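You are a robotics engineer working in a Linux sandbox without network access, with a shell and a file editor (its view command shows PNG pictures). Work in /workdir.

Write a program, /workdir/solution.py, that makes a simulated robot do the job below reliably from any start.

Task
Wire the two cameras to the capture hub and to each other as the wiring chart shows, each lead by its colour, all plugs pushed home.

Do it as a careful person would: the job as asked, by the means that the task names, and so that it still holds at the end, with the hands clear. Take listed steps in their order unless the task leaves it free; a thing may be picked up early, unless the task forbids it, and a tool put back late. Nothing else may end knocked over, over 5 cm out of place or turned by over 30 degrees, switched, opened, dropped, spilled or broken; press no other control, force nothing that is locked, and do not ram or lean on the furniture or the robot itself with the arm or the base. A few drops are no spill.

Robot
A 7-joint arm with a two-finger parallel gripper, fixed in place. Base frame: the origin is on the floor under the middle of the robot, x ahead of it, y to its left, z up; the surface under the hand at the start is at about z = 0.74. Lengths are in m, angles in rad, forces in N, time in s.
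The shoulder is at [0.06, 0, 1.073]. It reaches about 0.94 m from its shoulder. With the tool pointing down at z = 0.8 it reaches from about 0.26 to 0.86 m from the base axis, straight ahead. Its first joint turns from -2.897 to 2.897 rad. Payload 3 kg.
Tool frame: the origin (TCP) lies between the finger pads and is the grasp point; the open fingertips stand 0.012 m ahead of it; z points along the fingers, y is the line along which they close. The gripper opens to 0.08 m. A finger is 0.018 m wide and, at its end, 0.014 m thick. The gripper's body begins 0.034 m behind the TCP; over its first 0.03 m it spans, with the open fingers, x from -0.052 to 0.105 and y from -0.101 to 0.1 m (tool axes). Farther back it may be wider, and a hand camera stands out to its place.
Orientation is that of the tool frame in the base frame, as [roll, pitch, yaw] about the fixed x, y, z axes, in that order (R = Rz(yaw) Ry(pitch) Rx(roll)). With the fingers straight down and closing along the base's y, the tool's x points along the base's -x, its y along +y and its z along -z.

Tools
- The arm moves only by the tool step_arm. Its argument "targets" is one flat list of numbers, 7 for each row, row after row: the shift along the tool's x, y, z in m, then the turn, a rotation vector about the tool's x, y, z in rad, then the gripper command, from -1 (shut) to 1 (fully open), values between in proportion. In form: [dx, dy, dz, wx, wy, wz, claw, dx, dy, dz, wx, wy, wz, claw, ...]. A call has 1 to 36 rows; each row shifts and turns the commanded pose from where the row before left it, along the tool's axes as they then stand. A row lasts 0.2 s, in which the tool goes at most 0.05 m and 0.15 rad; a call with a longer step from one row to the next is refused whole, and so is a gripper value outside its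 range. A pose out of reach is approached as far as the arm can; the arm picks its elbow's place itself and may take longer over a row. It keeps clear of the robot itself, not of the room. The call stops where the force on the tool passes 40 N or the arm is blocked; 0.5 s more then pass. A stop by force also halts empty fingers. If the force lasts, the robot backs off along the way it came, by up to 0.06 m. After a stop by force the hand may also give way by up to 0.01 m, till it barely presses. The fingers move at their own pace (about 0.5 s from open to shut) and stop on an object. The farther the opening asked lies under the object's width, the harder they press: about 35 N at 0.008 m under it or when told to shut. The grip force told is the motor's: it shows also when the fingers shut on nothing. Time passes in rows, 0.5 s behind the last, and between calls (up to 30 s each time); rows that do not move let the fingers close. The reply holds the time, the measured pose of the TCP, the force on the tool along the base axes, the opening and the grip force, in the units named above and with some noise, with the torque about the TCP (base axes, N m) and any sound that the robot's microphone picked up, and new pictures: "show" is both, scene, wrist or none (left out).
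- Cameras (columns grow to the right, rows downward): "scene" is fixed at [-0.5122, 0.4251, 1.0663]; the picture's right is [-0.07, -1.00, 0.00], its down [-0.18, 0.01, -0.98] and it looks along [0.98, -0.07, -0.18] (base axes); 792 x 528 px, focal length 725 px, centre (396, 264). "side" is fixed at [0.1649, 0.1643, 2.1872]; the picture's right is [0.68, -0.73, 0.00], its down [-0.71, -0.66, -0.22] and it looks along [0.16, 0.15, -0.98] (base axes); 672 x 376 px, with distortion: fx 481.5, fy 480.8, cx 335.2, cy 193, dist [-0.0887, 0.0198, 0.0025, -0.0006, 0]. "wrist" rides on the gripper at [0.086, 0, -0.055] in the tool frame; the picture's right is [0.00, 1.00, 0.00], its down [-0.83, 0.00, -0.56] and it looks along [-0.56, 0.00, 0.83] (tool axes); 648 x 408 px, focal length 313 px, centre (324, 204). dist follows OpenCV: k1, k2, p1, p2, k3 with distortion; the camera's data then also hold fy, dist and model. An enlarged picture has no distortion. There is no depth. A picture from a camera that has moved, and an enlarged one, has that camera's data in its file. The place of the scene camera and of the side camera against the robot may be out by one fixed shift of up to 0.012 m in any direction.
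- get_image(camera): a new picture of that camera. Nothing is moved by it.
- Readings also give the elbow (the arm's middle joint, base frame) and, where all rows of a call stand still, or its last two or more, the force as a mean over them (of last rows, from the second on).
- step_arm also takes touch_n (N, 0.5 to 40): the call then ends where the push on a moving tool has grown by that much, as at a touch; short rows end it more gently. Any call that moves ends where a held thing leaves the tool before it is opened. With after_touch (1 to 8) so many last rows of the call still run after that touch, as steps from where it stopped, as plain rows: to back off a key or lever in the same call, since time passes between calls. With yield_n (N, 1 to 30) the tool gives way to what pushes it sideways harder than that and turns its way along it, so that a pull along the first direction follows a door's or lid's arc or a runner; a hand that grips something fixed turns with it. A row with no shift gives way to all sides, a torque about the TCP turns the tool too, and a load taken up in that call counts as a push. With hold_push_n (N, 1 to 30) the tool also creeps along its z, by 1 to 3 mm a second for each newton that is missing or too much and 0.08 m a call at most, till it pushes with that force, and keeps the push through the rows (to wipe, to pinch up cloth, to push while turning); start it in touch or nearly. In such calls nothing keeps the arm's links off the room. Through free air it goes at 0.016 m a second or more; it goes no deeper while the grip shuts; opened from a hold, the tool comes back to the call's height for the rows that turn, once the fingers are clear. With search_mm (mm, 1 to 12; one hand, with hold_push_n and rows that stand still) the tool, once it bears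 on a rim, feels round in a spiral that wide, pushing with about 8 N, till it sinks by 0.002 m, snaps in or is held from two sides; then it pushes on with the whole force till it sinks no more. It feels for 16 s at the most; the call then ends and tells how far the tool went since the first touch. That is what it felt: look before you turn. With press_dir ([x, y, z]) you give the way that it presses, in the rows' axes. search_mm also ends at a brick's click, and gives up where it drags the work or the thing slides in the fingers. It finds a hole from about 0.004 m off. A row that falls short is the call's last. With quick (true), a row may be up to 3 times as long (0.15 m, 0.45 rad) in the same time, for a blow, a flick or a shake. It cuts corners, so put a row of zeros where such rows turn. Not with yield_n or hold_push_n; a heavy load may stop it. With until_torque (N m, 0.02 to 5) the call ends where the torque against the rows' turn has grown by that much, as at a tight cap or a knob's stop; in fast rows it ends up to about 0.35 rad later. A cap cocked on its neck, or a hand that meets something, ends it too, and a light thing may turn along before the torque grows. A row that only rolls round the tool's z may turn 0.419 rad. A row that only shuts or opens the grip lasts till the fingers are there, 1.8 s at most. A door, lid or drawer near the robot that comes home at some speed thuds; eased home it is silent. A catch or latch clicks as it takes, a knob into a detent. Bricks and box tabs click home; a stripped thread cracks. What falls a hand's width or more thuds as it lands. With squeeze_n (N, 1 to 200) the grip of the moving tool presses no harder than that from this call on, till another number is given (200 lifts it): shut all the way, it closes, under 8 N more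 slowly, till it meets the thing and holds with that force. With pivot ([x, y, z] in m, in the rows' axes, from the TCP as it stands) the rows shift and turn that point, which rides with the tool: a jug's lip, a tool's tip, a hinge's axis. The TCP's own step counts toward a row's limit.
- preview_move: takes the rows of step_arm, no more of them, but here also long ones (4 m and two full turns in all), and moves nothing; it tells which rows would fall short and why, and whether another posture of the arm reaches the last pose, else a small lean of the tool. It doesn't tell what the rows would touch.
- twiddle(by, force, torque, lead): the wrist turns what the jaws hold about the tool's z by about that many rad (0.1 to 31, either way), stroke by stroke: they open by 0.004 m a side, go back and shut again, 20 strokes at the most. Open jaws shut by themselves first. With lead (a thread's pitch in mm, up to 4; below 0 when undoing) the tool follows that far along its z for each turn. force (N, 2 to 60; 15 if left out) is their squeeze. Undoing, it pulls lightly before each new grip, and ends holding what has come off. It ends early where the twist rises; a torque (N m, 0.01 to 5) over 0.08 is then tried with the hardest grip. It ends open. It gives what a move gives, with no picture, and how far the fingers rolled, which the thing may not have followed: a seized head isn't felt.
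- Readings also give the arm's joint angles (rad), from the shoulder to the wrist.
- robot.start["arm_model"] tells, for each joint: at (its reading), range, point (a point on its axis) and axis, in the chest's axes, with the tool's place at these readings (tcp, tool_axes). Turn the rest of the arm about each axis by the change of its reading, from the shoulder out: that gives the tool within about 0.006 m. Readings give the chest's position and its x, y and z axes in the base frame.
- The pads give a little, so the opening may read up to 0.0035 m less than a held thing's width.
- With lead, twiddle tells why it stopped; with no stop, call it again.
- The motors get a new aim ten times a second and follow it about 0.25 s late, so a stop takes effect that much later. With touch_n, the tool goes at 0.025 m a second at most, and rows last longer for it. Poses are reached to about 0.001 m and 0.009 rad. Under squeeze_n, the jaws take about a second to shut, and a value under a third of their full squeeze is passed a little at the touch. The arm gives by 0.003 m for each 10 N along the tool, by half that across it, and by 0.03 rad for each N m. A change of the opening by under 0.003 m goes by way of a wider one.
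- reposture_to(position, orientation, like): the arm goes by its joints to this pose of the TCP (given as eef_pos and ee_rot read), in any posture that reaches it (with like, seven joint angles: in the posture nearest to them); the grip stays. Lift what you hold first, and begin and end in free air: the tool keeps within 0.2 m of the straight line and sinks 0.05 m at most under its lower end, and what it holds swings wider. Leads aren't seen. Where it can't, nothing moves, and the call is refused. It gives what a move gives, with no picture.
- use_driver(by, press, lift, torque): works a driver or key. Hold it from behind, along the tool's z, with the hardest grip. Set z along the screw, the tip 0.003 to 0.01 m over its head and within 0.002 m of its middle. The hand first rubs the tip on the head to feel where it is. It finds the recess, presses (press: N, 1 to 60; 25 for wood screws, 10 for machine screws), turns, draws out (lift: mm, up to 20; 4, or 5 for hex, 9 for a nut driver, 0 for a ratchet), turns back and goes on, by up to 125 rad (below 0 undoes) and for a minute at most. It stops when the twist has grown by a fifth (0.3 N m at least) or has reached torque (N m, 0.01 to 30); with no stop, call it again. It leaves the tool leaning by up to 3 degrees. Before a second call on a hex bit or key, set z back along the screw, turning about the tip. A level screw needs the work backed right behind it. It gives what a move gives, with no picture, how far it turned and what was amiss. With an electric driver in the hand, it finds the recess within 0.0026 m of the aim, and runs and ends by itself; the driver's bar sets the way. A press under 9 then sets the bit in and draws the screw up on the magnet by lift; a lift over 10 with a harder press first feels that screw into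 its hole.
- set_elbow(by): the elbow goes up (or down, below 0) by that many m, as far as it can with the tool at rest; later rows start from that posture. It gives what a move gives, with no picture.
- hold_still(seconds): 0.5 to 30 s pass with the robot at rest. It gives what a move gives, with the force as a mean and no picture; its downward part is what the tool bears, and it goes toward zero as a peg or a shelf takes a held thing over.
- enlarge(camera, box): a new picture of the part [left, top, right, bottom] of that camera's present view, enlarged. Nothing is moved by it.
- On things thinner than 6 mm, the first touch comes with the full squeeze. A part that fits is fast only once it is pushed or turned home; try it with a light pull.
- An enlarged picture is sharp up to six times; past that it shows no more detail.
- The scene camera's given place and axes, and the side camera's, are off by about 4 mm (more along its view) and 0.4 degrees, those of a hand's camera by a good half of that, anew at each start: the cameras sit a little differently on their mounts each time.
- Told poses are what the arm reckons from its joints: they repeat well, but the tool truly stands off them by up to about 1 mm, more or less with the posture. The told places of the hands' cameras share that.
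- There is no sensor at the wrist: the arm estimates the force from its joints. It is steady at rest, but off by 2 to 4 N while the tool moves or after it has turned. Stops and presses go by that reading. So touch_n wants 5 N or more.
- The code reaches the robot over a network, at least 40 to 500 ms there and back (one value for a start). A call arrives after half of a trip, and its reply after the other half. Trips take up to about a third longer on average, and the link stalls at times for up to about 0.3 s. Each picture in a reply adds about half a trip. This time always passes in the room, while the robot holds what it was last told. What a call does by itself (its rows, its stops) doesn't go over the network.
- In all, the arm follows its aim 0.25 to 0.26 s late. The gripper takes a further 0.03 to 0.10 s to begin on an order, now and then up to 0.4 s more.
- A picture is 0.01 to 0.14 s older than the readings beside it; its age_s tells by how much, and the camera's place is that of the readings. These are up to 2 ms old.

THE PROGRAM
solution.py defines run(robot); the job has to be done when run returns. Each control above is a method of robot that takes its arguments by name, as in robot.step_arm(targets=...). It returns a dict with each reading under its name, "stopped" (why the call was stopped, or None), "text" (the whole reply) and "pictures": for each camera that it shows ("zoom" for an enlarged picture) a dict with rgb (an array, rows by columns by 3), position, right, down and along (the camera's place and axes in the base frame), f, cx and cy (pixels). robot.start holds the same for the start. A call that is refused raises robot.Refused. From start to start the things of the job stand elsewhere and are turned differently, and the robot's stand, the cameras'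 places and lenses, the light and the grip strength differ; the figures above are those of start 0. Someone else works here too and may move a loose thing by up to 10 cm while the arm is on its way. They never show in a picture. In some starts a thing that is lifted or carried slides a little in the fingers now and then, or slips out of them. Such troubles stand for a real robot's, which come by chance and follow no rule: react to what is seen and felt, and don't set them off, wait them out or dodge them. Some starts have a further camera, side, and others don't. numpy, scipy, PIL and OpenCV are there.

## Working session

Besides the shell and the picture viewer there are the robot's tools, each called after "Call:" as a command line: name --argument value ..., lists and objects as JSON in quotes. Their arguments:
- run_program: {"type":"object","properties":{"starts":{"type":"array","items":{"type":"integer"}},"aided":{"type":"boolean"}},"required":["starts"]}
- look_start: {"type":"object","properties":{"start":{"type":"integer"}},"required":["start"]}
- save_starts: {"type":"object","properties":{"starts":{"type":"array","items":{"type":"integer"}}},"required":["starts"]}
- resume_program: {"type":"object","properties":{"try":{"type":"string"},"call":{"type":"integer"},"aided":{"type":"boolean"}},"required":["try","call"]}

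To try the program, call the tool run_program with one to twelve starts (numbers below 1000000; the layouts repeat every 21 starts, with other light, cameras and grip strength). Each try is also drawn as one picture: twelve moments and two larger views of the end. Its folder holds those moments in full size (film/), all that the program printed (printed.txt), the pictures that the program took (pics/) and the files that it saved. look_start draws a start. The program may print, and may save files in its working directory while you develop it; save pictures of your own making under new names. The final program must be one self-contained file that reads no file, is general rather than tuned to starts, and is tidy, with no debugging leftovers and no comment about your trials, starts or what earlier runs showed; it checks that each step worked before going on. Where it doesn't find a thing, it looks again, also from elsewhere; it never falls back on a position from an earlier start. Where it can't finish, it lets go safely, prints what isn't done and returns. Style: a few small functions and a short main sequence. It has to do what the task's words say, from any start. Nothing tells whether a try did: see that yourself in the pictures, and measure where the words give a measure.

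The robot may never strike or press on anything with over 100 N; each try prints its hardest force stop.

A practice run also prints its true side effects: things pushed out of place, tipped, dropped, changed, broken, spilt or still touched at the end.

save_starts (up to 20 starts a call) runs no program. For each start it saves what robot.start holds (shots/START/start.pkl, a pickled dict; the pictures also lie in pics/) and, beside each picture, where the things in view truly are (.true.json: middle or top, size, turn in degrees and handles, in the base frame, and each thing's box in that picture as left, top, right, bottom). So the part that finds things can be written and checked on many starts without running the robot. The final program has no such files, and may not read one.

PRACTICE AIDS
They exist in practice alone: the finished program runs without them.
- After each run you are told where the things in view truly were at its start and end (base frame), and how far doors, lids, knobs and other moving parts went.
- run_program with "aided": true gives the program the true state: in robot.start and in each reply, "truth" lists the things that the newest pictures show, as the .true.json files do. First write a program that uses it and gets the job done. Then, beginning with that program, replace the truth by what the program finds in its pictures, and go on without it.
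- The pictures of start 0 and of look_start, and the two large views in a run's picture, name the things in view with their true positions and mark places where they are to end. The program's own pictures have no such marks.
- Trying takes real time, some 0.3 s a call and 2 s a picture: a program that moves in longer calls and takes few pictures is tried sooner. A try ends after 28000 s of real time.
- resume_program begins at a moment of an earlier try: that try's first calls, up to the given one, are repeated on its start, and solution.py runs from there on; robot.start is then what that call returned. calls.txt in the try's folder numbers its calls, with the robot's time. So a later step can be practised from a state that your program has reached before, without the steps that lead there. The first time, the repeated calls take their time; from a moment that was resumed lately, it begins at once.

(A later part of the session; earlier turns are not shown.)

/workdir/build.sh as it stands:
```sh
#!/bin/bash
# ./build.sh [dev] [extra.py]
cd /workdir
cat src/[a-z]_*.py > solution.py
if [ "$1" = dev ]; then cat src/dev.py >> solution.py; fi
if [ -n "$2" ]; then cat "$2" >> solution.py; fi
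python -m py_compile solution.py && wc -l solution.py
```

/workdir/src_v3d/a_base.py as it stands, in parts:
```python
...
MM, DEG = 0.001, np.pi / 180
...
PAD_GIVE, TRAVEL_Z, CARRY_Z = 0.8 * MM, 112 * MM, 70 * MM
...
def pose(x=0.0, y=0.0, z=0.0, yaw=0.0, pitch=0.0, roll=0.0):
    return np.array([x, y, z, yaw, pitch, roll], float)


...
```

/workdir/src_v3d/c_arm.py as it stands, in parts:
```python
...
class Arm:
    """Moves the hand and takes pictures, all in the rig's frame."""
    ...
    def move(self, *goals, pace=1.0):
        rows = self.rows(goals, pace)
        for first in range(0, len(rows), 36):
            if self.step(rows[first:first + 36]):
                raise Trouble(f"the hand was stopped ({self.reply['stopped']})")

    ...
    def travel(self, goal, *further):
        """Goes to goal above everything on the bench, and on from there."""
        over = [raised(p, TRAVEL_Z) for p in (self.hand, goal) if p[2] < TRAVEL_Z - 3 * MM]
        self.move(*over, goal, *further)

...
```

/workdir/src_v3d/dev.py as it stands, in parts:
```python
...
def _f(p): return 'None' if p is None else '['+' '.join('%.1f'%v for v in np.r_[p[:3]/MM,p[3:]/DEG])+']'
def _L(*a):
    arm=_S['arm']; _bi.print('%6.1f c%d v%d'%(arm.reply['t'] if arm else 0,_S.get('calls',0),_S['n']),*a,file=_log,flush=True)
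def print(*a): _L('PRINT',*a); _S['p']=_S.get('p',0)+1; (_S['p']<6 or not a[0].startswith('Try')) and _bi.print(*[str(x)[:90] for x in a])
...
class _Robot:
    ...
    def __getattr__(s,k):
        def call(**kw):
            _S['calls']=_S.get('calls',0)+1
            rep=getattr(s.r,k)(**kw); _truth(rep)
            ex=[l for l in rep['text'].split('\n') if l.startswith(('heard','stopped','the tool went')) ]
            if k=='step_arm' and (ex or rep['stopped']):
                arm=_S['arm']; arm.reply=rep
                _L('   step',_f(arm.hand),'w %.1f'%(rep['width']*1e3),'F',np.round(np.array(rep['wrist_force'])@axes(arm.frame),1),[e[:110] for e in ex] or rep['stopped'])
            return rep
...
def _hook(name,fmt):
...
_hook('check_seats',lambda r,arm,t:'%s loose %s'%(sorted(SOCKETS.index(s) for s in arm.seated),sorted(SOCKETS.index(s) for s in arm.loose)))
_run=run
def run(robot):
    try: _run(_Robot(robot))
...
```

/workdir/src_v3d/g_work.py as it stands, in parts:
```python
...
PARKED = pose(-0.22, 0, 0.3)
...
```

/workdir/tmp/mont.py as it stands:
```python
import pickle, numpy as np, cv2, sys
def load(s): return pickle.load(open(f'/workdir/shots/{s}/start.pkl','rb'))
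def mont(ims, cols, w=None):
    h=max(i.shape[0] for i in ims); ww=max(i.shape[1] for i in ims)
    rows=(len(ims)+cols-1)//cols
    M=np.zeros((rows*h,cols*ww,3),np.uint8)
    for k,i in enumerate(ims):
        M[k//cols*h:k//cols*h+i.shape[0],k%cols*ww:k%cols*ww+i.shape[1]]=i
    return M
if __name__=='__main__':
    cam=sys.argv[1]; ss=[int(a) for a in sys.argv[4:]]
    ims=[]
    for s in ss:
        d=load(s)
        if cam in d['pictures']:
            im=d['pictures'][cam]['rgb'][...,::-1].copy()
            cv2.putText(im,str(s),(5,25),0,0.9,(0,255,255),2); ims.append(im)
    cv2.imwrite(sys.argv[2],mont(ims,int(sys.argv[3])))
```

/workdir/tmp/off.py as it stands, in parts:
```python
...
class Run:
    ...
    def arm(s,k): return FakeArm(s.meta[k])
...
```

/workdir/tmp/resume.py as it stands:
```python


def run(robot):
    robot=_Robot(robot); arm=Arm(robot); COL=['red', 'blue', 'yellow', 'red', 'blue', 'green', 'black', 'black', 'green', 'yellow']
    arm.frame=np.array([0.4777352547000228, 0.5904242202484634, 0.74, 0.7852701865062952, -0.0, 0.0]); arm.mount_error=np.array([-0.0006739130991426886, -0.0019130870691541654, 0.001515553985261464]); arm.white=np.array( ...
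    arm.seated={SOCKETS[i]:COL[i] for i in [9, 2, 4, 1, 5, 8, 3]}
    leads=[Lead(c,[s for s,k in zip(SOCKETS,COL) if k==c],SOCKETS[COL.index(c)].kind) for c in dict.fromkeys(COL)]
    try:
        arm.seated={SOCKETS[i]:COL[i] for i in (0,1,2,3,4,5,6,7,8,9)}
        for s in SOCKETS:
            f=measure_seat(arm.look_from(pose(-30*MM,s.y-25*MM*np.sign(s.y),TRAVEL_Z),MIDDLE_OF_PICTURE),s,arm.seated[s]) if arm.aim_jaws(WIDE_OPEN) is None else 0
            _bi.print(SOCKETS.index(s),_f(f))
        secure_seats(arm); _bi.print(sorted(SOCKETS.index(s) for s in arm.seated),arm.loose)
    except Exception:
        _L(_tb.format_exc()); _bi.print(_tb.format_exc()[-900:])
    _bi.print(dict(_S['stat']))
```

Call:
run_program --starts '[200,201,202,203,204,205,206,207,208,209,210,211]' --aided false

```text
start 200: the program ran to its end; ended at 642 s after 435 calls; force stops 0; side effects: none; picture: runs/028_start200/film.png
truly, at the start (base frame, m): red lead middle [0.317, 0.705, 0.743]; red plug middle [0.382, 0.784, 0.746], turned -66.0 degrees; red plug middle [0.42, 0.7, 0.746], turned -66.0 degrees; blue lead middle [0.357, 0.42, 0.746]; blue plug middle [0.356, 0.531, 0.746], turned -30.0 degrees; blue plug middle [0.451, 0.476, 0.746], turned -29.0 degrees; yellow lead middle [0.41, 0.423, 0.743]; yellow plug middle [0.385, 0.601, 0.746], turned -42.0 degrees; yellow plug middle [0.59, 0.416, 0.746], turned -42.0 degrees; green lead middle [0.635, 0.162, 0.743]; green plug middle [0.623, 0.271, 0.746], turned -24.0 degrees; green plug middle [0.724, 0.226, 0.746], turned -24.0 degrees; black lead middle [0.766, 0.196, 0.743]; black plug middle [0.797, 0.301, 0.746], turned -52.0 degrees; black plug middle [0.854, 0.229, 0.746], turned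 -52.0 degrees
truly, at the end (base frame, m): red lead middle [0.413, 0.51, 0.777]; red plug middle [0.422, 0.624, 0.791], turned -45.0 degrees; red plug middle [0.526, 0.52, 0.79], turned -45.0 degrees; blue lead middle [0.438, 0.482, 0.773]; blue plug middle [0.445, 0.6, 0.79], turned -44.0 degrees; blue plug middle [0.557, 0.489, 0.79], turned -45.0 degrees; yellow lead middle [0.536, 0.388, 0.759]; yellow plug middle [0.47, 0.579, 0.79], turned -44.0 degrees; yellow plug middle [0.725, 0.324, 0.79], turned -45.0 degrees; green lead middle [0.581, 0.339, 0.771]; green plug middle [0.588, 0.458, 0.79], turned -45.0 degrees; green plug middle [0.7, 0.346, 0.79], turned -45.0 degrees; black lead middle [0.596, 0.324, 0.776]; black plug middle [0.619, 0.427, 0.791], turned -45.0 degrees; black plug middle [0.677, 0.37, 0.79], turned -45.0 degrees
All ten plugs are home.

start 201: the program ran to its end; ended at 520 s after 319 calls; force stops 0; side effects: none; picture: runs/028_start201/film.png
truly, at the start (base frame, m): red lead middle [0.183, 0.596, 0.742]; red plug middle [0.156, 0.696, 0.746], turned -11.0 degrees; red plug middle [0.246, 0.678, 0.746], turned -11.0 degrees; blue lead middle [0.344, 0.606, 0.743]; blue plug middle [0.345, 0.716, 0.746], turned -30.0 degrees; blue plug middle [0.44, 0.66, 0.746], turned -30.0 degrees; yellow lead middle [0.373, 0.467, 0.743]; yellow plug middle [0.348, 0.646, 0.746], turned -42.0 degrees; yellow plug middle [0.553, 0.46, 0.746], turned -42.0 degrees; green lead middle [0.5, 0.262, 0.741]; green plug middle [0.498, 0.372, 0.746], turned -29.0 degrees; green plug middle [0.595, 0.319, 0.746], turned -29.0 degrees; black lead middle [0.74, 0.168, 0.743]; black plug middle [0.801, 0.251, 0.746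], turned -63.0 degrees; black plug middle [0.843, 0.169, 0.746], turned -63.0 degrees
truly, at the end (base frame, m): red lead middle [0.414, 0.581, 0.777]; red plug middle [0.422, 0.695, 0.791], turned -45.0 degrees; red plug middle [0.526, 0.591, 0.79], turned -45.0 degrees; blue lead middle [0.438, 0.552, 0.773]; blue plug middle [0.445, 0.671, 0.79], turned -45.0 degrees; blue plug middle [0.557, 0.56, 0.79], turned -45.0 degrees; yellow lead middle [0.537, 0.457, 0.758]; yellow plug middle [0.47, 0.649, 0.79], turned -43.0 degrees; yellow plug middle [0.725, 0.395, 0.79], turned -44.0 degrees; green lead middle [0.581, 0.41, 0.773]; green plug middle [0.588, 0.529, 0.79], turned -45.0 degrees; green plug middle [0.7, 0.416, 0.79], turned -44.0 degrees; black lead middle [0.584, 0.405, 0.776]; black plug middle [0.619, 0.497, 0.79], turned -45.0 degrees; black plug middle [0.676, 0.44, 0.791], turned -45.0 degrees
All ten plugs are home.

start 202: the program ran to its end; ended at 884 s after 435 calls; force stops 1, the hardest at 40 N; side effects: none; picture: runs/028_start202/film.png
truly, at the start (base frame, m): red lead middle [0.264, 0.658, 0.743]; red plug middle [0.235, 0.757, 0.746], turned -10.0 degrees; red plug middle [0.326, 0.74, 0.746], turned -10.0 degrees; blue lead middle [0.272, 0.407, 0.743]; blue plug middle [0.298, 0.514, 0.746], turned -44.0 degrees; blue plug middle [0.378, 0.438, 0.746], turned -44.0 degrees; yellow lead middle [0.397, 0.393, 0.743]; yellow plug middle [0.4, 0.573, 0.746], turned -51.0 degrees; yellow plug middle [0.573, 0.358, 0.746], turned -51.0 degrees; green lead middle [0.567, 0.193, 0.743]; green plug middle [0.585, 0.301, 0.746], turned -40.0 degrees; green plug middle [0.669, 0.231, 0.746], turned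 -39.0 degrees; black lead middle [0.714, 0.073, 0.743]; black plug middle [0.732, 0.174, 0.746], turned -37.0 degrees; black plug middle [0.806, 0.119, 0.746], turned -37.0 degrees
truly, at the end (base frame, m): red lead middle [0.342, 0.511, 0.776]; red plug middle [0.351, 0.624, 0.79], turned -45.0 degrees; red plug middle [0.455, 0.52, 0.79], turned -45.0 degrees; blue lead middle [0.367, 0.481, 0.774]; blue plug middle [0.374, 0.601, 0.79], turned -45.0 degrees; blue plug middle [0.486, 0.489, 0.79], turned -46.0 degrees; yellow lead middle [0.465, 0.387, 0.759]; yellow plug middle [0.4, 0.579, 0.79], turned -44.0 degrees; yellow plug middle [0.654, 0.324, 0.79], turned -44.0 degrees; green lead middle [0.51, 0.339, 0.773]; green plug middle [0.517, 0.458, 0.79], turned -45.0 degrees; green plug middle [0.629, 0.346, 0.79], turned -45.0 degrees; black lead middle [0.513, 0.335, 0.775]; black plug middle [0.549, 0.427, 0.79], turned -45.0 degrees; black plug middle [0.606, 0.37, 0.79], turned -45.0 degrees
All ten plugs are home.

start 203: the program ran to its end; ended at 631 s after 377 calls; force stops 0; side effects: none; picture: runs/028_start203/film.png
truly, at the start (base frame, m): red lead middle [0.195, 0.702, 0.743]; red plug middle [0.186, 0.805, 0.746], turned -21.0 degrees; red plug middle [0.272, 0.771, 0.746], turned -21.0 degrees; blue lead middle [0.169, 0.447, 0.742]; blue plug middle [0.2, 0.559, 0.746], turned -42.0 degrees; blue plug middle [0.275, 0.466, 0.747], turned -47.0 degrees; yellow lead middle [0.273, 0.409, 0.743]; yellow plug middle [0.303, 0.586, 0.746], turned -59.0 degrees; yellow plug middle [0.443, 0.348, 0.746], turned -59.0 degrees; green lead middle [0.451, 0.308, 0.743]; green plug middle [0.505, 0.403,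 0.746], turned -59.0 degrees; green plug middle [0.561, 0.309, 0.746], turned -59.0 degrees; black lead middle [0.629, 0.234, 0.743]; black plug middle [0.712, 0.294, 0.746], turned -81.0 degrees; black plug middle [0.727, 0.204, 0.746], turned -81.0 degrees
truly, at the end (base frame, m): red lead middle [0.272, 0.58, 0.775]; red plug middle [0.28, 0.695, 0.79], turned -45.0 degrees; red plug middle [0.384, 0.591, 0.79], turned -45.0 degrees; blue lead middle [0.297, 0.552, 0.773]; blue plug middle [0.304, 0.671, 0.79], turned -44.0 degrees; blue plug middle [0.415, 0.56, 0.79], turned -46.0 degrees; yellow lead middle [0.396, 0.458, 0.757]; yellow plug middle [0.329, 0.649, 0.79], turned -44.0 degrees; yellow plug middle [0.583, 0.395, 0.79], turned -44.0 degrees; green lead middle [0.44, 0.409, 0.772]; green plug middle [0.446, 0.528, 0.79], turned -44.0 degrees; green plug middle [0.558, 0.416, 0.79], turned -44.0 degrees; black lead middle [0.442, 0.405, 0.773]; black plug middle [0.478, 0.498, 0.79], turned -45.0 degrees; black plug middle [0.535, 0.44, 0.789], turned -45.0 degrees
All ten plugs are home.

start 204: the program ran to its end; ended at 571 s after 348 calls; force stops 0; side effects: none; picture: runs/028_start204/film.png
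truly, at the start (base frame, m): red lead middle [0.074, 0.611, 0.743]; red plug middle [0.13, 0.697, 0.746], turned -59.0 degrees; red plug middle [0.177, 0.618, 0.746], turned -59.0 degrees; blue lead middle [0.245, 0.492, 0.743]; blue plug middle [0.298, 0.588, 0.746], turned -59.0 degrees; blue plug middle [0.355, 0.494, 0.746], turned -59.0 degrees; yellow lead middle [0.467, 0.27, 0.743]; yellow plug middle [0.435, 0.447, 0.746], turned -40.0 degrees; yellow plug middle [0.647, 0.271, 0.746], turned -40.0 degrees; green lead middle [0.491, 0.15, 0.742]; green plug middle [0.528, 0.253, 0.746], turned -50.0 degrees; green plug middle [0.599, 0.169, 0.746], turned -50.0 degrees; black lead middle [0.655, 0.066, 0.743]; black plug middle [0.684, 0.165, 0.746], turned -43.0 degrees; black plug middle [0.752, 0.102, 0.746], turned -42.0 degrees
truly, at the end (base frame, m): red lead middle [0.343, 0.51, 0.775]; red plug middle [0.351, 0.624, 0.79], turned -45.0 degrees; red plug middle [0.455, 0.52, 0.79], turned -45.0 degrees; blue lead middle [0.368, 0.48, 0.772]; blue plug middle [0.375, 0.6, 0.79], turned -44.0 degrees; blue plug middle [0.486, 0.489, 0.79], turned -45.0 degrees; yellow lead middle [0.465, 0.39, 0.758]; yellow plug middle [0.4, 0.579, 0.79], turned -44.0 degrees; yellow plug middle [0.654, 0.324, 0.79], turned -44.0 degrees; green lead middle [0.51, 0.34, 0.773]; green plug middle [0.517, 0.458, 0.79], turned -45.0 degrees; green plug middle [0.629, 0.346, 0.79], turned -44.0 degrees; black lead middle [0.513, 0.335, 0.775]; black plug middle [0.549, 0.427, 0.79], turned -45.0 degrees; black plug middle [0.606, 0.37, 0.79], turned -45.0 degrees
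All ten plugs are home.

start 205: the program ran to its end; ended at 565 s after 348 calls; force stops 0; side effects: none; picture: runs/028_start205/film.png
truly, at the start (base frame, m): red lead middle [0.101, 0.636, 0.744]; red plug middle [0.138, 0.733, 0.746], turned -48.0 degrees; red plug middle [0.2, 0.664, 0.746], turned -47.0 degrees; blue lead middle [0.186, 0.618, 0.743]; blue plug middle [0.187, 0.728, 0.746], turned -31.0 degrees; blue plug middle [0.282, 0.672, 0.746], turned -31.0 degrees; yellow lead middle [0.373, 0.448, 0.743]; yellow plug middle [0.31, 0.616, 0.746], turned -30.0 degrees; yellow plug middle [0.55, 0.48, 0.746], turned -30.0 degrees; green lead middle [0.583, 0.27, 0.743]; green plug middle [0.551, 0.375, 0.746], turned -13.0 degrees; green plug middle [0.658, 0.35, 0.746], turned -13.0 degrees; black lead middle [0.727, 0.265, 0.743]; black plug middle [0.783, 0.352, 0.746], turned -60.0 degrees; black plug middle [0.83, 0.272, 0.746], turned -60.0 degrees
truly, at the end (base frame, m): red lead middle [0.307, 0.616, 0.776]; red plug middle [0.316, 0.73, 0.79], turned -45.0 degrees; red plug middle [0.42, 0.626, 0.79], turned -45.0 degrees; blue lead middle [0.332, 0.587, 0.772]; blue plug middle [0.339, 0.706, 0.79], turned -44.0 degrees; blue plug middle [0.451, 0.595, 0.79], turned -45.0 degrees; yellow lead middle [0.43, 0.493, 0.76]; yellow plug middle [0.364, 0.685, 0.79], turned -43.0 degrees; yellow plug middle [0.619, 0.43, 0.79], turned -44.0 degrees; green lead middle [0.475, 0.445, 0.772]; green plug middle [0.482, 0.564, 0.79], turned -45.0 degrees; green plug middle [0.594, 0.452, 0.79], turned -44.0 degrees; black lead middle [0.478, 0.44, 0.775]; black plug middle [0.513, 0.533, 0.79], turned -45.0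 degrees; black plug middle [0.57, 0.476, 0.79], turned -45.0 degrees
All ten plugs are home.

start 206: the program ran to its end; ended at 485 s after 319 calls; force stops 0; side effects: none; picture: runs/028_start206/film.png
truly, at the start (base frame, m): red lead middle [0.201, 0.55, 0.743]; red plug middle [0.21, 0.653, 0.746], turned -31.0 degrees; red plug middle [0.289, 0.605, 0.746], turned -31.0 degrees; blue lead middle [0.256, 0.671, 0.749]; blue plug middle [0.326, 0.752, 0.746], turned -68.0 degrees; blue plug middle [0.367, 0.65, 0.746], turned -68.0 degrees; yellow lead middle [0.403, 0.332, 0.742]; yellow plug middle [0.349, 0.504, 0.746], turned -33.0 degrees; yellow plug middle [0.581, 0.355, 0.746], turned -33.0 degrees; green lead middle [0.729, 0.214, 0.743]; green plug middle [0.722, 0.323, 0.746], turned -26.0 degrees; green plug middle [0.821, 0.275, 0.746], turned -26.0 degrees; black lead middle [0.676, 0.047, 0.743]; black plug middle [0.654, 0.147, 0.746], turned -14.0 degrees; black plug middle [0.743, 0.125, 0.746], turned -14.0 degrees
truly, at the end (base frame, m): red lead middle [0.378, 0.545, 0.776]; red plug middle [0.387, 0.66, 0.79], turned -45.0 degrees; red plug middle [0.491, 0.556, 0.79], turned -45.0 degrees; blue lead middle [0.4, 0.518, 0.776]; blue plug middle [0.41, 0.635, 0.79], turned -43.0 degrees; blue plug middle [0.522, 0.524, 0.79], turned -45.0 degrees; yellow lead middle [0.5, 0.422, 0.759]; yellow plug middle [0.435, 0.614, 0.79], turned -44.0 degrees; yellow plug middle [0.689, 0.36, 0.79], turned -44.0 degrees; green lead middle [0.546, 0.375, 0.773]; green plug middle [0.553, 0.493, 0.79], turned -45.0 degrees; green plug middle [0.665, 0.381, 0.79], turned -45.0 degrees; black lead middle [0.548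, 0.37, 0.775]; black plug middle [0.584, 0.462, 0.79], turned -45.0 degrees; black plug middle [0.641, 0.405, 0.79], turned -45.0 degrees
All ten plugs are home.

start 207: the program ran to its end; ended at 541 s after 332 calls; force stops 0; side effects: none; picture: runs/028_start207/film.png
truly, at the start (base frame, m): red lead middle [-0.029, 0.568, 0.74]; red plug middle [0.033, 0.65, 0.746], turned -63.0 degrees; red plug middle [0.075, 0.568, 0.746], turned -63.0 degrees; blue lead middle [0.139, 0.662, 0.743]; blue plug middle [0.196, 0.756, 0.746], turned -61.0 degrees; blue plug middle [0.249, 0.66, 0.746], turned -61.0 degrees; yellow lead middle [0.305, 0.313, 0.743]; yellow plug middle [0.25, 0.484, 0.746], turned -32.0 degrees; yellow plug middle [0.483, 0.336, 0.746], turned -32.0 degrees; green lead middle [0.555, 0.188, 0.743]; green plug middle [0.54, 0.28, 0.746], turned -10.0 degrees; green plug middle [0.648, 0.261, 0.746], turned -10.0 degrees; black lead middle [0.531, 0.033, 0.742]; black plug middle [0.549, 0.134, 0.746], turned -36.0 degrees; black plug middle [0.623, 0.079, 0.746], turned -36.0 degrees
truly, at the end (base frame, m): red lead middle [0.272, 0.51, 0.776]; red plug middle [0.281, 0.624, 0.79], turned -45.0 degrees; red plug middle [0.385, 0.52, 0.79], turned -45.0 degrees; blue lead middle [0.296, 0.482, 0.774]; blue plug middle [0.303, 0.6, 0.791], turned -45.0 degrees; blue plug middle [0.415, 0.489, 0.79], turned -45.0 degrees; yellow lead middle [0.395, 0.387, 0.759]; yellow plug middle [0.329, 0.579, 0.79], turned -43.0 degrees; yellow plug middle [0.583, 0.324, 0.79], turned -44.0 degrees; green lead middle [0.432, 0.353, 0.774]; green plug middle [0.447, 0.458, 0.79], turned -45.0 degrees; green plug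 middle [0.558, 0.346, 0.79], turned -44.0 degrees; black lead middle [0.442, 0.334, 0.777]; black plug middle [0.478, 0.427, 0.79], turned -45.0 degrees; black plug middle [0.535, 0.37, 0.791], turned -45.0 degrees
All ten plugs are home.

start 208: the program ran to its end; ended at 2182 s after 1700 calls; force stops 0; side effects: none; picture: runs/028_start208/film.png
truly, at the start (base frame, m): red lead middle [0.069, 0.477, 0.741]; red plug middle [0.104, 0.574, 0.746], turned -47.0 degrees; red plug middle [0.169, 0.506, 0.746], turned -46.0 degrees; blue lead middle [0.185, 0.553, 0.743]; blue plug middle [0.232, 0.668, 0.746], turned -70.0 degrees; blue plug middle [0.268, 0.564, 0.746], turned -71.0 degrees; yellow lead middle [0.284, 0.325, 0.743]; yellow plug middle [0.361, 0.491, 0.746], turned -74.0 degrees; yellow plug middle [0.428, 0.222, 0.746], turned -74.0 degrees; green lead middle [0.413, 0.203, 0.743]; green plug middle [0.423, 0.312, 0.746], turned -35.0 degrees; green plug middle [0.513, 0.248, 0.746], turned -35.0 degrees; black lead middle [0.635, 0.153, 0.743]; black plug middle [0.7, 0.233, 0.746], turned -65.0 degrees; black plug middle [0.738, 0.15, 0.746], turned -65.0 degrees
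truly, at the end (base frame, m): red lead middle [0.308, 0.476, 0.772]; red plug middle [0.316, 0.589, 0.79], turned -45.0 degrees; red plug middle [0.42, 0.485, 0.79], turned -45.0 degrees; blue lead middle [0.352, 0.437, 0.767]; blue plug middle [0.339, 0.565, 0.79], turned -44.0 degrees; blue plug middle [0.451, 0.454, 0.79], turned -45.0 degrees; yellow lead middle [0.431, 0.351, 0.759]; yellow plug middle [0.364, 0.544, 0.79], turned -45.0 degrees; yellow plug middle [0.619, 0.289, 0.79], turned -45.0 degrees; green lead middle [0.475, 0.304, 0.772]; green plug middle [0.482, 0.422, 0.79], turned -45.0 degrees; green plug middle [0.594, 0.31, 0.79], turned -44.0 degrees; black lead middle [0.477, 0.299, 0.774]; black plug middle [0.513, 0.392, 0.79], turned -45.0 degrees; black plug middle [0.57, 0.334, 0.79], turned -45.0 degrees
w plug.
Trying again: there is no way to shift the yellow plug.
Trying again: there is no way to shift the yellow plug.
Trying again: there is no way to shift the yellow plug.
Trying again: there is no way to shift the blue plug.
Trying again: there is no way to shift the blue plug.
Trying again: there is no way to shift the blue plug.
Trying again: there is no way to shift the blue plug.
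Trying again: there is no way to shift the blue plug.
Trying again: there is no way to shift the blue plug.
Trying again: there is no way to shift the blue plug.
Trying again: there is no way to shift the blue plug.
Trying again: there is no way to shift the blue plug.
Trying again: there is no way to shift the blue plug.
Trying again: there is no way to shift the blue plug.
Trying again: there is no way to shift the blue plug.
Trying again: there is no way to shift the blue plug.
Trying again: there is no way to shift the yellow plug.
Trying again: the red plug is not where it was seen.
Trying again: there is no way to shift the red plug.
Trying again: there is no way to shift the red plug.
Trying again: there is no way to shift the red plug.
Trying again: there is no way to shift the red plug.
Trying again: there is no way to shift the red plug.
Trying again: there is no way to shift the red plug.
Trying again: there is no way to shift the red plug.
Trying again: there is no way to shift the red plug.
Trying again: there is no way to shift the yellow plug.
Trying again: there is no way to shift the yellow plug.
Trying again: there is no way to shift the yellow plug.
Trying again: there is no way to shift the yellow plug.
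Trying again: there is no way to shift the yellow plug.
Trying again: there is no way to shift the yellow plug.
Trying again: there is no way to shift the yellow plug.
Trying again: there is no way to shift the yellow plug.
Trying again: there is no way to shift the yellow plug.
Trying again: there is no way to shift the yellow plug.
Trying again: there is no way to shift the yellow plug.
Trying again: there is no way to shift the yellow plug.
Trying again: there is no way to shift the blue plug.
Trying again: there is no way to shift the blue plug.
Trying again: there is no way to shift the blue plug.
Trying again: there is no way to shift the blue plug.
Trying again: there is no way to shift the blue plug.
Trying again: there is no way to shift the blue plug.
Not wired: a power socket of camera A, a data socket of camera A, a sync socket of camera A.

start 209: the program ran to its end; ended at 761 s after 435 calls; force stops 0; side effects: none; picture: runs/028_start209/film.png
truly, at the start (base frame, m): red lead middle [0.076, 0.522, 0.743]; red plug middle [0.103, 0.622, 0.746], turned -41.0 degrees; red plug middle [0.172, 0.561, 0.746], turned -41.0 degrees; blue lead middle [0.221, 0.413, 0.745]; blue plug middle [0.252, 0.518, 0.746], turned -47.0 degrees; blue plug middle [0.329, 0.438, 0.746], turned -47.0 degrees; yellow lead middle [0.242, 0.475, 0.743]; yellow plug middle [0.251, 0.654, 0.746], turned -53.0 degrees; yellow plug middle [0.416, 0.434, 0.746], turned -53.0 degrees; green lead middle [0.502, 0.256, 0.743]; green plug middle [0.549, 0.355, 0.746], turned -56.0 degrees; green plug middle [0.611, 0.264, 0.746], turned -56.0 degrees; black lead middle [0.646, 0.083, 0.743]; black plug middle [0.68, 0.18, 0.746], turned -46.0 degrees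; black plug middle [0.744, 0.114, 0.746], turned -46.0 degrees
truly, at the end (base frame, m): red lead middle [0.272, 0.51, 0.777]; red plug middle [0.28, 0.624, 0.79], turned -45.0 degrees; red plug middle [0.384, 0.52, 0.79], turned -45.0 degrees; blue lead middle [0.296, 0.482, 0.774]; blue plug middle [0.304, 0.6, 0.79], turned -44.0 degrees; blue plug middle [0.415, 0.489, 0.79], turned -45.0 degrees; yellow lead middle [0.397, 0.388, 0.757]; yellow plug middle [0.329, 0.579, 0.79], turned -44.0 degrees; yellow plug middle [0.583, 0.324, 0.79], turned -44.0 degrees; green lead middle [0.439, 0.339, 0.773]; green plug middle [0.446, 0.458, 0.79], turned -45.0 degrees; green plug middle [0.558, 0.346, 0.79], turned -45.0 degrees; black lead middle [0.442, 0.335, 0.775]; black plug middle [0.478, 0.427, 0.79], turned -45.0 degrees; black plug middle [0.535, 0.37, 0.79], turned -45.0 degrees
All ten plugs are home.

start 210: the program ran to its end; ended at 652 s after 435 calls; force stops 1, the hardest at 40 N; side effects: none; picture: runs/028_start210/film.png
truly, at the start (base frame, m): red lead middle [0.238, 0.6, 0.743]; red plug middle [0.223, 0.702, 0.746], turned -18.0 degrees; red plug middle [0.311, 0.674, 0.746], turned -18.0 degrees; blue lead middle [0.212, 0.508, 0.744]; blue plug middle [0.238, 0.613, 0.746], turned -44.0 degrees; blue plug middle [0.319, 0.538, 0.746], turned -46.0 degrees; yellow lead middle [0.309, 0.4, 0.743]; yellow plug middle [0.306, 0.579, 0.746], turned -50.0 degrees; yellow plug middle [0.486, 0.37, 0.746], turned -49.0 degrees; green lead middle [0.456, 0.157, 0.743]; green plug middle [0.512, 0.251, 0.746], turned -61.0 degrees; green plug middle [0.565, 0.155, 0.746], turned -61.0 degrees; black lead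 middle [0.74, 0.068, 0.743]; black plug middle [0.707, 0.166, 0.746], turned -8.0 degrees; black plug middle [0.798, 0.153, 0.746], turned -8.0 degrees
truly, at the end (base frame, m): red lead middle [0.307, 0.475, 0.776]; red plug middle [0.316, 0.589, 0.79], turned -45.0 degrees; red plug middle [0.42, 0.485, 0.79], turned -45.0 degrees; blue lead middle [0.334, 0.445, 0.769]; blue plug middle [0.34, 0.564, 0.79], turned -42.0 degrees; blue plug middle [0.451, 0.453, 0.79], turned -45.0 degrees; yellow lead middle [0.429, 0.355, 0.759]; yellow plug middle [0.364, 0.543, 0.79], turned -44.0 degrees; yellow plug middle [0.619, 0.289, 0.79], turned -44.0 degrees; green lead middle [0.475, 0.303, 0.774]; green plug middle [0.482, 0.422, 0.79], turned -45.0 degrees; green plug middle [0.594, 0.31, 0.79], turned -44.0 degrees; black lead middle [0.477, 0.299, 0.776]; black plug middle [0.513, 0.392, 0.79], turned -45.0 degrees; black plug middle [0.57, 0.334, 0.791], turned -45.0 degrees
All ten plugs are home.

start 211: the program ran to its end; ended at 732 s after 406 calls; force stops 0; side effects: none; picture: runs/028_start211/film.png
truly, at the start (base frame, m): red lead middle [0.049, 0.715, 0.743]; red plug middle [0.102, 0.803, 0.746], turned -57.0 degrees; red plug middle [0.152, 0.725, 0.746], turned -57.0 degrees; blue lead middle [0.152, 0.601, 0.743]; blue plug middle [0.201, 0.7, 0.746], turned -57.0 degrees; blue plug middle [0.262, 0.608, 0.746], turned -57.0 degrees; yellow lead middle [0.462, 0.381, 0.743]; yellow plug middle [0.411, 0.553, 0.746], turned -34.0 degrees; yellow plug middle [0.641, 0.401, 0.746], turned -33.0 degrees; green lead middle [0.595, 0.303, 0.744]; green plug middle [0.576, 0.411, 0.746], turned -19.0 degrees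; green plug middle [0.679, 0.373, 0.746], turned -19.0 degrees; black lead middle [0.614, 0.206, 0.744]; black plug middle [0.676, 0.298, 0.746], turned -57.0 degrees; black plug middle [0.713, 0.2, 0.746], turned -63.0 degrees
truly, at the end (base frame, m): red lead middle [0.307, 0.616, 0.776]; red plug middle [0.316, 0.73, 0.791], turned -45.0 degrees; red plug middle [0.42, 0.626, 0.79], turned -45.0 degrees; blue lead middle [0.333, 0.587, 0.773]; blue plug middle [0.339, 0.707, 0.79], turned -44.0 degrees; blue plug middle [0.451, 0.595, 0.79], turned -45.0 degrees; yellow lead middle [0.429, 0.494, 0.76]; yellow plug middle [0.364, 0.685, 0.79], turned -44.0 degrees; yellow plug middle [0.619, 0.43, 0.79], turned -44.0 degrees; green lead middle [0.477, 0.444, 0.773]; green plug middle [0.482, 0.564, 0.79], turned -45.0 degrees; green plug middle [0.594, 0.452, 0.79], turned -43.0 degrees; black lead middle [0.477, 0.441, 0.775]; black plug middle [0.513, 0.533, 0.79], turned -45.0 degrees; black plug middle [0.57, 0.476, 0.79], turned -45.0 degrees
All ten plugs are home.
```

```bash
cd /workdir
head -5 runs/028_start208/printed.txt; head -3 runs/028_start208/calls.txt | cut -c1-200; grep -n enlarge runs/028_start208/calls.txt | cut -c1-120 | tail -14; grep -ihE 'force|limit|stop' runs/028_start202/calls.txt runs/028_start210/calls.txt | cut -c1-200 | head -5; ls runs/028_start208/pics | grep zoom | grep png | sort -n | tail -12 | tr '\n' ' '; ls runs/028_start202
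```

```text
Trying again: the yellow plug is not where it was seen.
Trying again: there is no way to shift the yellow plug.
Trying again: there is no way to shift the yellow plug.
Trying again: there is no way to shift the yellow plug.
Trying again: there is no way to shift the yellow plug.
1 2.0 s step_arm
2 2.1 s get_image
3 5.0 s step_arm
146:146 208.8 s enlarge
202:202 299.6 s enlarge
229:229 344.1 s enlarge
256:256 386.6 s enlarge
341:341 508.7 s enlarge
368:368 551.2 s enlarge
424:424 632.3 s enlarge
451:451 676.3 s enlarge
458:458 688.3 s enlarge
460:460 689.6 s enlarge
462:462 691.6 s enlarge
464:464 694.1 s enlarge
466:466 695.5 s enlarge
468:468 696.8 s enlarge
265_zoom.png 294_zoom.png 384_zoom.png 413_zoom.png 471_zoom.png 499_zoom.png 507_zoom.png 509_zoom.png 511_zoom.png 513_zoom.png 515_zoom.png 517_zoom.png calls.txt
film
film.png
pics
printed.txt
solution.py
```

```bash
cd /workdir && python - <<'EOF'
import sys,cv2; sys.path.insert(0,'tmp')
from mont import mont
ims=[]
for k in (507,509,511,513,515,517):
    im=cv2.imread(f'runs/028_start208/pics/{k}_zoom.png')[::-1,::-1].copy(); cv2.putText(im,str(k),(5,22),0,0.7,(255,255,0),2); ims.append(im)
M=mont(ims,3); cv2.imwrite('tmp/a.png',cv2.resize(M,None,fx=0.75,fy=0.75,interpolation=cv2.INTER_AREA))
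EOF
sed -n 450,470p runs/028_start208/calls.txt | tr '\n' ';'
```

```text
450 676.2 s step_arm;451 676.3 s enlarge;452 678.1 s step_arm;453 679.5 s step_arm;454 683.6 s step_arm;455 685.0 s step_arm;456 686.2 s step_arm;457 688.2 s step_arm;458 688.3 s enlarge;459 689.6 s step_arm;460 689.6 s enlarge;461 691.5 s step_arm;462 691.6 s enlarge;463 694.1 s step_arm;464 694.1 s enlarge;465 695.4 s step_arm;466 695.5 s enlarge;467 696.7 s step_arm;468 696.8 s enlarge;469 698.3 s step_arm;470 698.4 s get_image;
```

View /workdir/tmp/a.png

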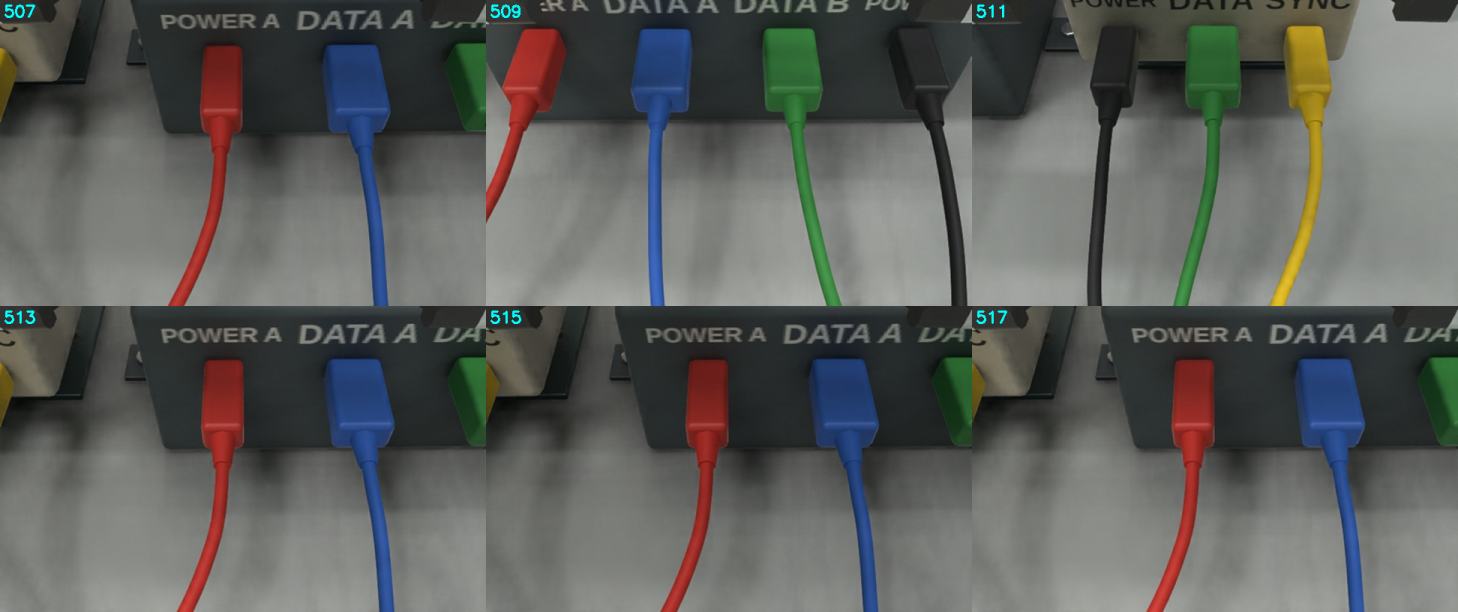

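```bash
cd /workdir && python - <<'EOF'
exec(open('/workdir/tmp/off.py').read())
m=Run('026_start145').meta[-1]
open('/workdir/tmp/resume.py','w').write(f'''

def run(robot):
    robot=_Robot(robot); arm=Arm(robot); arm.frame=np.array({m['frame'].tolist()})
    key=[k for k in arm.reply if 'joint' in k]; _bi.print(list(arm.reply))
    def J(t): _bi.print(t,_f(arm.hand),np.round(arm.reply[key[0]],2),np.round(arm.reply['elbow'],2),arm.reply['stopped'])
    J('start')
    arm.travel(pose(-0.045,0.18,TRAVEL_Z)); J('A'); _bi.print(arm.reply['text'][:900])
    arm.travel(pose(-0.045,0.0,TRAVEL_Z)); J('hub')
    r=robot.preview_move(targets=[0,0.18,0,0,0,0,1]); _bi.print(r['text'][:700])
    arm.travel(pose(-0.2,0.0,0.25)); J('back')
    arm.travel(pose(-0.2,0.2,0.25)); J('back left')
''')
s=pickle.load(open('/workdir/shots/19/start.pkl','rb')); print([np.round(j['range'],2).tolist() for j in s['arm_model']['joints']] if 'joints' in s['arm_model'] else s['arm_model'])
EOF
./build.sh dev tmp/resume.py
```

```text
{'at': [0.66986, -0.21956, 0.02042, 2.22704, 0.00471, 1.13394, 0.68766], 'range': [[-2.86234, 2.86234], [-1.72788, 1.72788], [-2.86234, 2.86234], [0.10472, 3.03687], [-2.86234, 2.86234], [-0.57596, 3.12414], [-3.64774, 2.07694]], 'point': [[0.06, 0.0, 0.0], [0.06, 0.0, 0.0], [0.006, -0.0427, 0.3084], [0.0681, 0.0086, 0.3264], [0.3636, 0.2519, 0.2387], [0.3636, 0.2519, 0.2387], [0.4317, 0.3078, 0.1317]], 'axis': [[0.0, 0.0, 1.0], [-0.6209, 0.7839, 0.0], [-0.1707, -0.1352, 0.976], [-0.6365, 0.7713, -0.0045], [0.7001, 0.5753, -0.423], [-0.6349, 0.7726, -0.0002], [0.0002, -0.0001, -1.0]], 'slides': [False, False, False, False, False, False, False], 'tcp': [0.4317, 0.3078, 0.0317], 'tool_axes': [[-1.0, -0.0002, -0.0002], [-0.0002, 1.0, -0.0001], [0.0002, -0.0001, -1.0]]}
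1148 solution.py
```

Call:
resume_program --try "028_start208" --call 456 --aided true

```text
start 208: the program ran to its end; ended at 693 s after 5 calls; force stops 0; side effects: none; picture: runs/029_start208/film.png
truly, at the start (base frame, m): red lead middle [0.069, 0.477, 0.741]; red plug middle [0.104, 0.574, 0.746], turned -47.0 degrees; red plug middle [0.169, 0.506, 0.746], turned -46.0 degrees; blue lead middle [0.185, 0.553, 0.743]; blue plug middle [0.232, 0.668, 0.746], turned -70.0 degrees; blue plug middle [0.268, 0.564, 0.746], turned -71.0 degrees; yellow lead middle [0.284, 0.325, 0.743]; yellow plug middle [0.361, 0.491, 0.746], turned -74.0 degrees; yellow plug middle [0.428, 0.222, 0.746], turned -74.0 degrees; green lead middle [0.413, 0.203, 0.743]; green plug middle [0.423, 0.312, 0.746], turned -35.0 degrees; green plug middle [0.513, 0.248, 0.746], turned -35.0 degrees; black lead middle [0.635, 0.153, 0.743]; black plug middle [0.7, 0.233, 0.746], turned -65.0 degrees; black plug middle [0.738, 0.15, 0.746], turned -65.0 degrees
truly, at the end (base frame, m): red lead middle [0.308, 0.476, 0.772]; red plug middle [0.316, 0.589, 0.79], turned -45.0 degrees; red plug middle [0.42, 0.485, 0.79], turned -45.0 degrees; blue lead middle [0.352, 0.437, 0.767]; blue plug middle [0.339, 0.565, 0.79], turned -44.0 degrees; blue plug middle [0.451, 0.454, 0.79], turned -45.0 degrees; yellow lead middle [0.431, 0.351, 0.759]; yellow plug middle [0.364, 0.544, 0.79], turned -45.0 degrees; yellow plug middle [0.619, 0.289, 0.79], turned -45.0 degrees; green lead middle [0.475, 0.304, 0.772]; green plug middle [0.482, 0.422, 0.79], turned -45.0 degrees; green plug middle [0.594, 0.31, 0.79], turned -44.0 degrees; black lead middle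 [0.477, 0.299, 0.774]; black plug middle [0.513, 0.392, 0.79], turned -45.0 degrees; black plug middle [0.57, 0.334, 0.79], turned -45.0 degrees
['stopped', 'text', 't', 'eef_pos', 'ee_rot', 'wrist_force', 'torque', 'width', 'grasp_force', 'joint angles', 'elbow', "joints allow a turn about the tool's z of", 'chest position', 'chest axes', 'truth', 'pictures', 'arm_model']
start [-16.3 -147.1 111.3 -0.1 3.0 0.3] [ 2.74 -0.96 -2.03  1.88 -1.    1.07  0.39] [ 0.35 -0.04  1.23] None
A [-34.6 61.0 112.2 0.0 1.2 0.3] [ 2.86 -1.63 -1.57  1.97 -1.61  1.61  0.9 ] [ 0.39 -0.01  1.05] None
t: 688.3
eef_pos: [0.4094, 0.4669, 0.8522]
ee_rot: [3.137, -0.021, -2.356]
wrist_force: [0.2, -1.2, 1.4]
torque: [0.1, 0.05, 0.02]
width: 0.0798
grasp_force: 0.0
joint angles: [2.859, -1.634, -1.566, 1.97, -1.606, 1.609, 0.901]
elbow: [0.3861, -0.0092, 1.0541]
out of reach, approached as far as the arm can: row 6 (row 6: joint 1 at its end (1 is at the shoulder); short by 0.037 m and 0.0 rad)
joints allow a turn about the tool's z of: [1.047, -4.538]
chest position: [-0.0001, -0.0001, 1.0731]
chest axes: [[1.0, 0.0, 0.0], [0.0, 1.0, 0.0], [0.0, 0.0, 1.0]]
hub [-45.0 0.1 112.7 0.1 -0.1 0.1] [ 2.71 -1.44 -1.66  2.05 -1.49  1.43  0.82] [ 0.38 -0.06  1.11] None
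would fall short: row 1 (row 1: joint 1 at its end (1 is at the shoulder); short by 0.104 m and 0.0 rad; another posture of the arm reaches the last pose)
back [-200.3 0.3 249.3 0.1 -0.1 0.1] [ 2.32 -1.38 -1.26  2.5  -1.22  1.6   0.92] [ 0.33 -0.17  1.16] None
back left [-199.4 199.7 249.7 -0.1 0.0 -0.1] [ 2.86 -1.17 -1.36  2.34 -1.14  1.44  1.28] [ 0.36 -0.    1.21] None
```

```bash
cd /workdir
python - <<'EOF'
p='/workdir/src/dev.py'; s=open(p).read()
s=s.replace("l.startswith(('heard','stopped','the tool went'))","l.startswith(('heard','stopped','the tool went','out of'))")
s=s.replace("_run=run\n","""_hook('survey',lambda r,arm,*a:'J %s elbow z %.2f'%(np.round(arm.reply['joint angles'],2),arm.reply['elbow'][2]))
_mv=Arm.move
def _move(self,*goals,**k):
    try: _mv(self,*goals,**k)
    finally:
        d=self.hand-goals[-1]
        if np.linalg.norm(d[:3])>4*MM: _L('SHORT',_f(goals[-1]),_f(d),np.round(self.reply['joint angles'],2))
Arm.move=_move
_run=run
""")
open(p,'w').write(s)
EOF
./build.sh dev
```

```text
1144 solution.py
```

Call:
run_program --starts '[202,210]' --aided true

```text
start 202: the program ran to its end; ended at 872 s after 435 calls; force stops 0; side effects: none; picture: runs/030_start202/film.png
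truly, at the start (base frame, m): red lead middle [0.264, 0.658, 0.743]; red plug middle [0.235, 0.757, 0.746], turned -10.0 degrees; red plug middle [0.326, 0.74, 0.746], turned -10.0 degrees; blue lead middle [0.272, 0.407, 0.743]; blue plug middle [0.298, 0.514, 0.746], turned -44.0 degrees; blue plug middle [0.378, 0.438, 0.746], turned -44.0 degrees; yellow lead middle [0.397, 0.393, 0.743]; yellow plug middle [0.4, 0.573, 0.746], turned -51.0 degrees; yellow plug middle [0.573, 0.358, 0.746], turned -51.0 degrees; green lead middle [0.567, 0.193, 0.743]; green plug middle [0.585, 0.301, 0.746], turned -40.0 degrees; green plug middle [0.669, 0.231, 0.746], turned -39.0 degrees; black lead middle [0.714, 0.073, 0.743]; black plug middle [0.732, 0.174, 0.746], turned -37.0 degrees; black plug middle [0.806, 0.119, 0.746], turned -37.0 degrees
truly, at the end (base frame, m): red lead middle [0.342, 0.511, 0.778]; red plug middle [0.351, 0.624, 0.791], turned -45.0 degrees; red plug middle [0.455, 0.52, 0.791], turned -45.0 degrees; blue lead middle [0.368, 0.48, 0.773]; blue plug middle [0.375, 0.6, 0.79], turned -44.0 degrees; blue plug middle [0.486, 0.489, 0.79], turned -45.0 degrees; yellow lead middle [0.465, 0.387, 0.76]; yellow plug middle [0.4, 0.579, 0.79], turned -44.0 degrees; yellow plug middle [0.654, 0.324, 0.79], turned -45.0 degrees; green lead middle [0.51, 0.339, 0.773]; green plug middle [0.517, 0.458, 0.79], turned -45.0 degrees; green plug middle [0.629, 0.346, 0.79], turned -44.0 degrees; black lead middle [0.512, 0.335, 0.776]; black plug middle [0.548, 0.427, 0.79], turned -45.0 degrees; black plug middle [0.606, 0.37, 0.79], turned -45.0 degrees
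All ten plugs are home.
{'shift': 5, 'push_True': 10}

start 210: the program ran to its end; ended at 661 s after 435 calls; force stops 0; side effects: none; picture: runs/030_start210/film.png
truly, at the start (base frame, m): red lead middle [0.238, 0.6, 0.743]; red plug middle [0.223, 0.702, 0.746], turned -18.0 degrees; red plug middle [0.311, 0.674, 0.746], turned -18.0 degrees; blue lead middle [0.212, 0.508, 0.744]; blue plug middle [0.238, 0.613, 0.746], turned -44.0 degrees; blue plug middle [0.319, 0.538, 0.746], turned -46.0 degrees; yellow lead middle [0.309, 0.4, 0.743]; yellow plug middle [0.306, 0.579, 0.746], turned -50.0 degrees; yellow plug middle [0.486, 0.37, 0.746], turned -49.0 degrees; green lead middle [0.456, 0.157, 0.743]; green plug middle [0.512, 0.251, 0.746], turned -61.0 degrees; green plug middle [0.565, 0.155, 0.746], turned -61.0 degrees; black lead middle [0.74, 0.068, 0.743]; black plug middle [0.707, 0.166, 0.746], turned -8.0 degrees; black plug middle [0.798, 0.153, 0.746], turned -8.0 degrees
truly, at the end (base frame, m): red lead middle [0.306, 0.476, 0.777]; red plug middle [0.316, 0.589, 0.79], turned -45.0 degrees; red plug middle [0.42, 0.485, 0.79], turned -45.0 degrees; blue lead middle [0.334, 0.445, 0.77]; blue plug middle [0.34, 0.564, 0.79], turned -42.0 degrees; blue plug middle [0.45, 0.454, 0.79], turned -45.0 degrees; yellow lead middle [0.429, 0.355, 0.759]; yellow plug middle [0.364, 0.543, 0.79], turned -44.0 degrees; yellow plug middle [0.619, 0.289, 0.79], turned -44.0 degrees; green lead middle [0.474, 0.304, 0.774]; green plug middle [0.482, 0.423, 0.79], turned -45.0 degrees; green plug middle [0.594, 0.31, 0.79], turned -45.0 degrees; black lead middle [0.477, 0.299, 0.777]; black plug middle [0.513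, 0.391, 0.79], turned -45.0 degrees; black plug middle [0.57, 0.334, 0.791], turned -45.0 degrees
All ten plugs are home.
{'shift': 5, 'push_True': 10}
```

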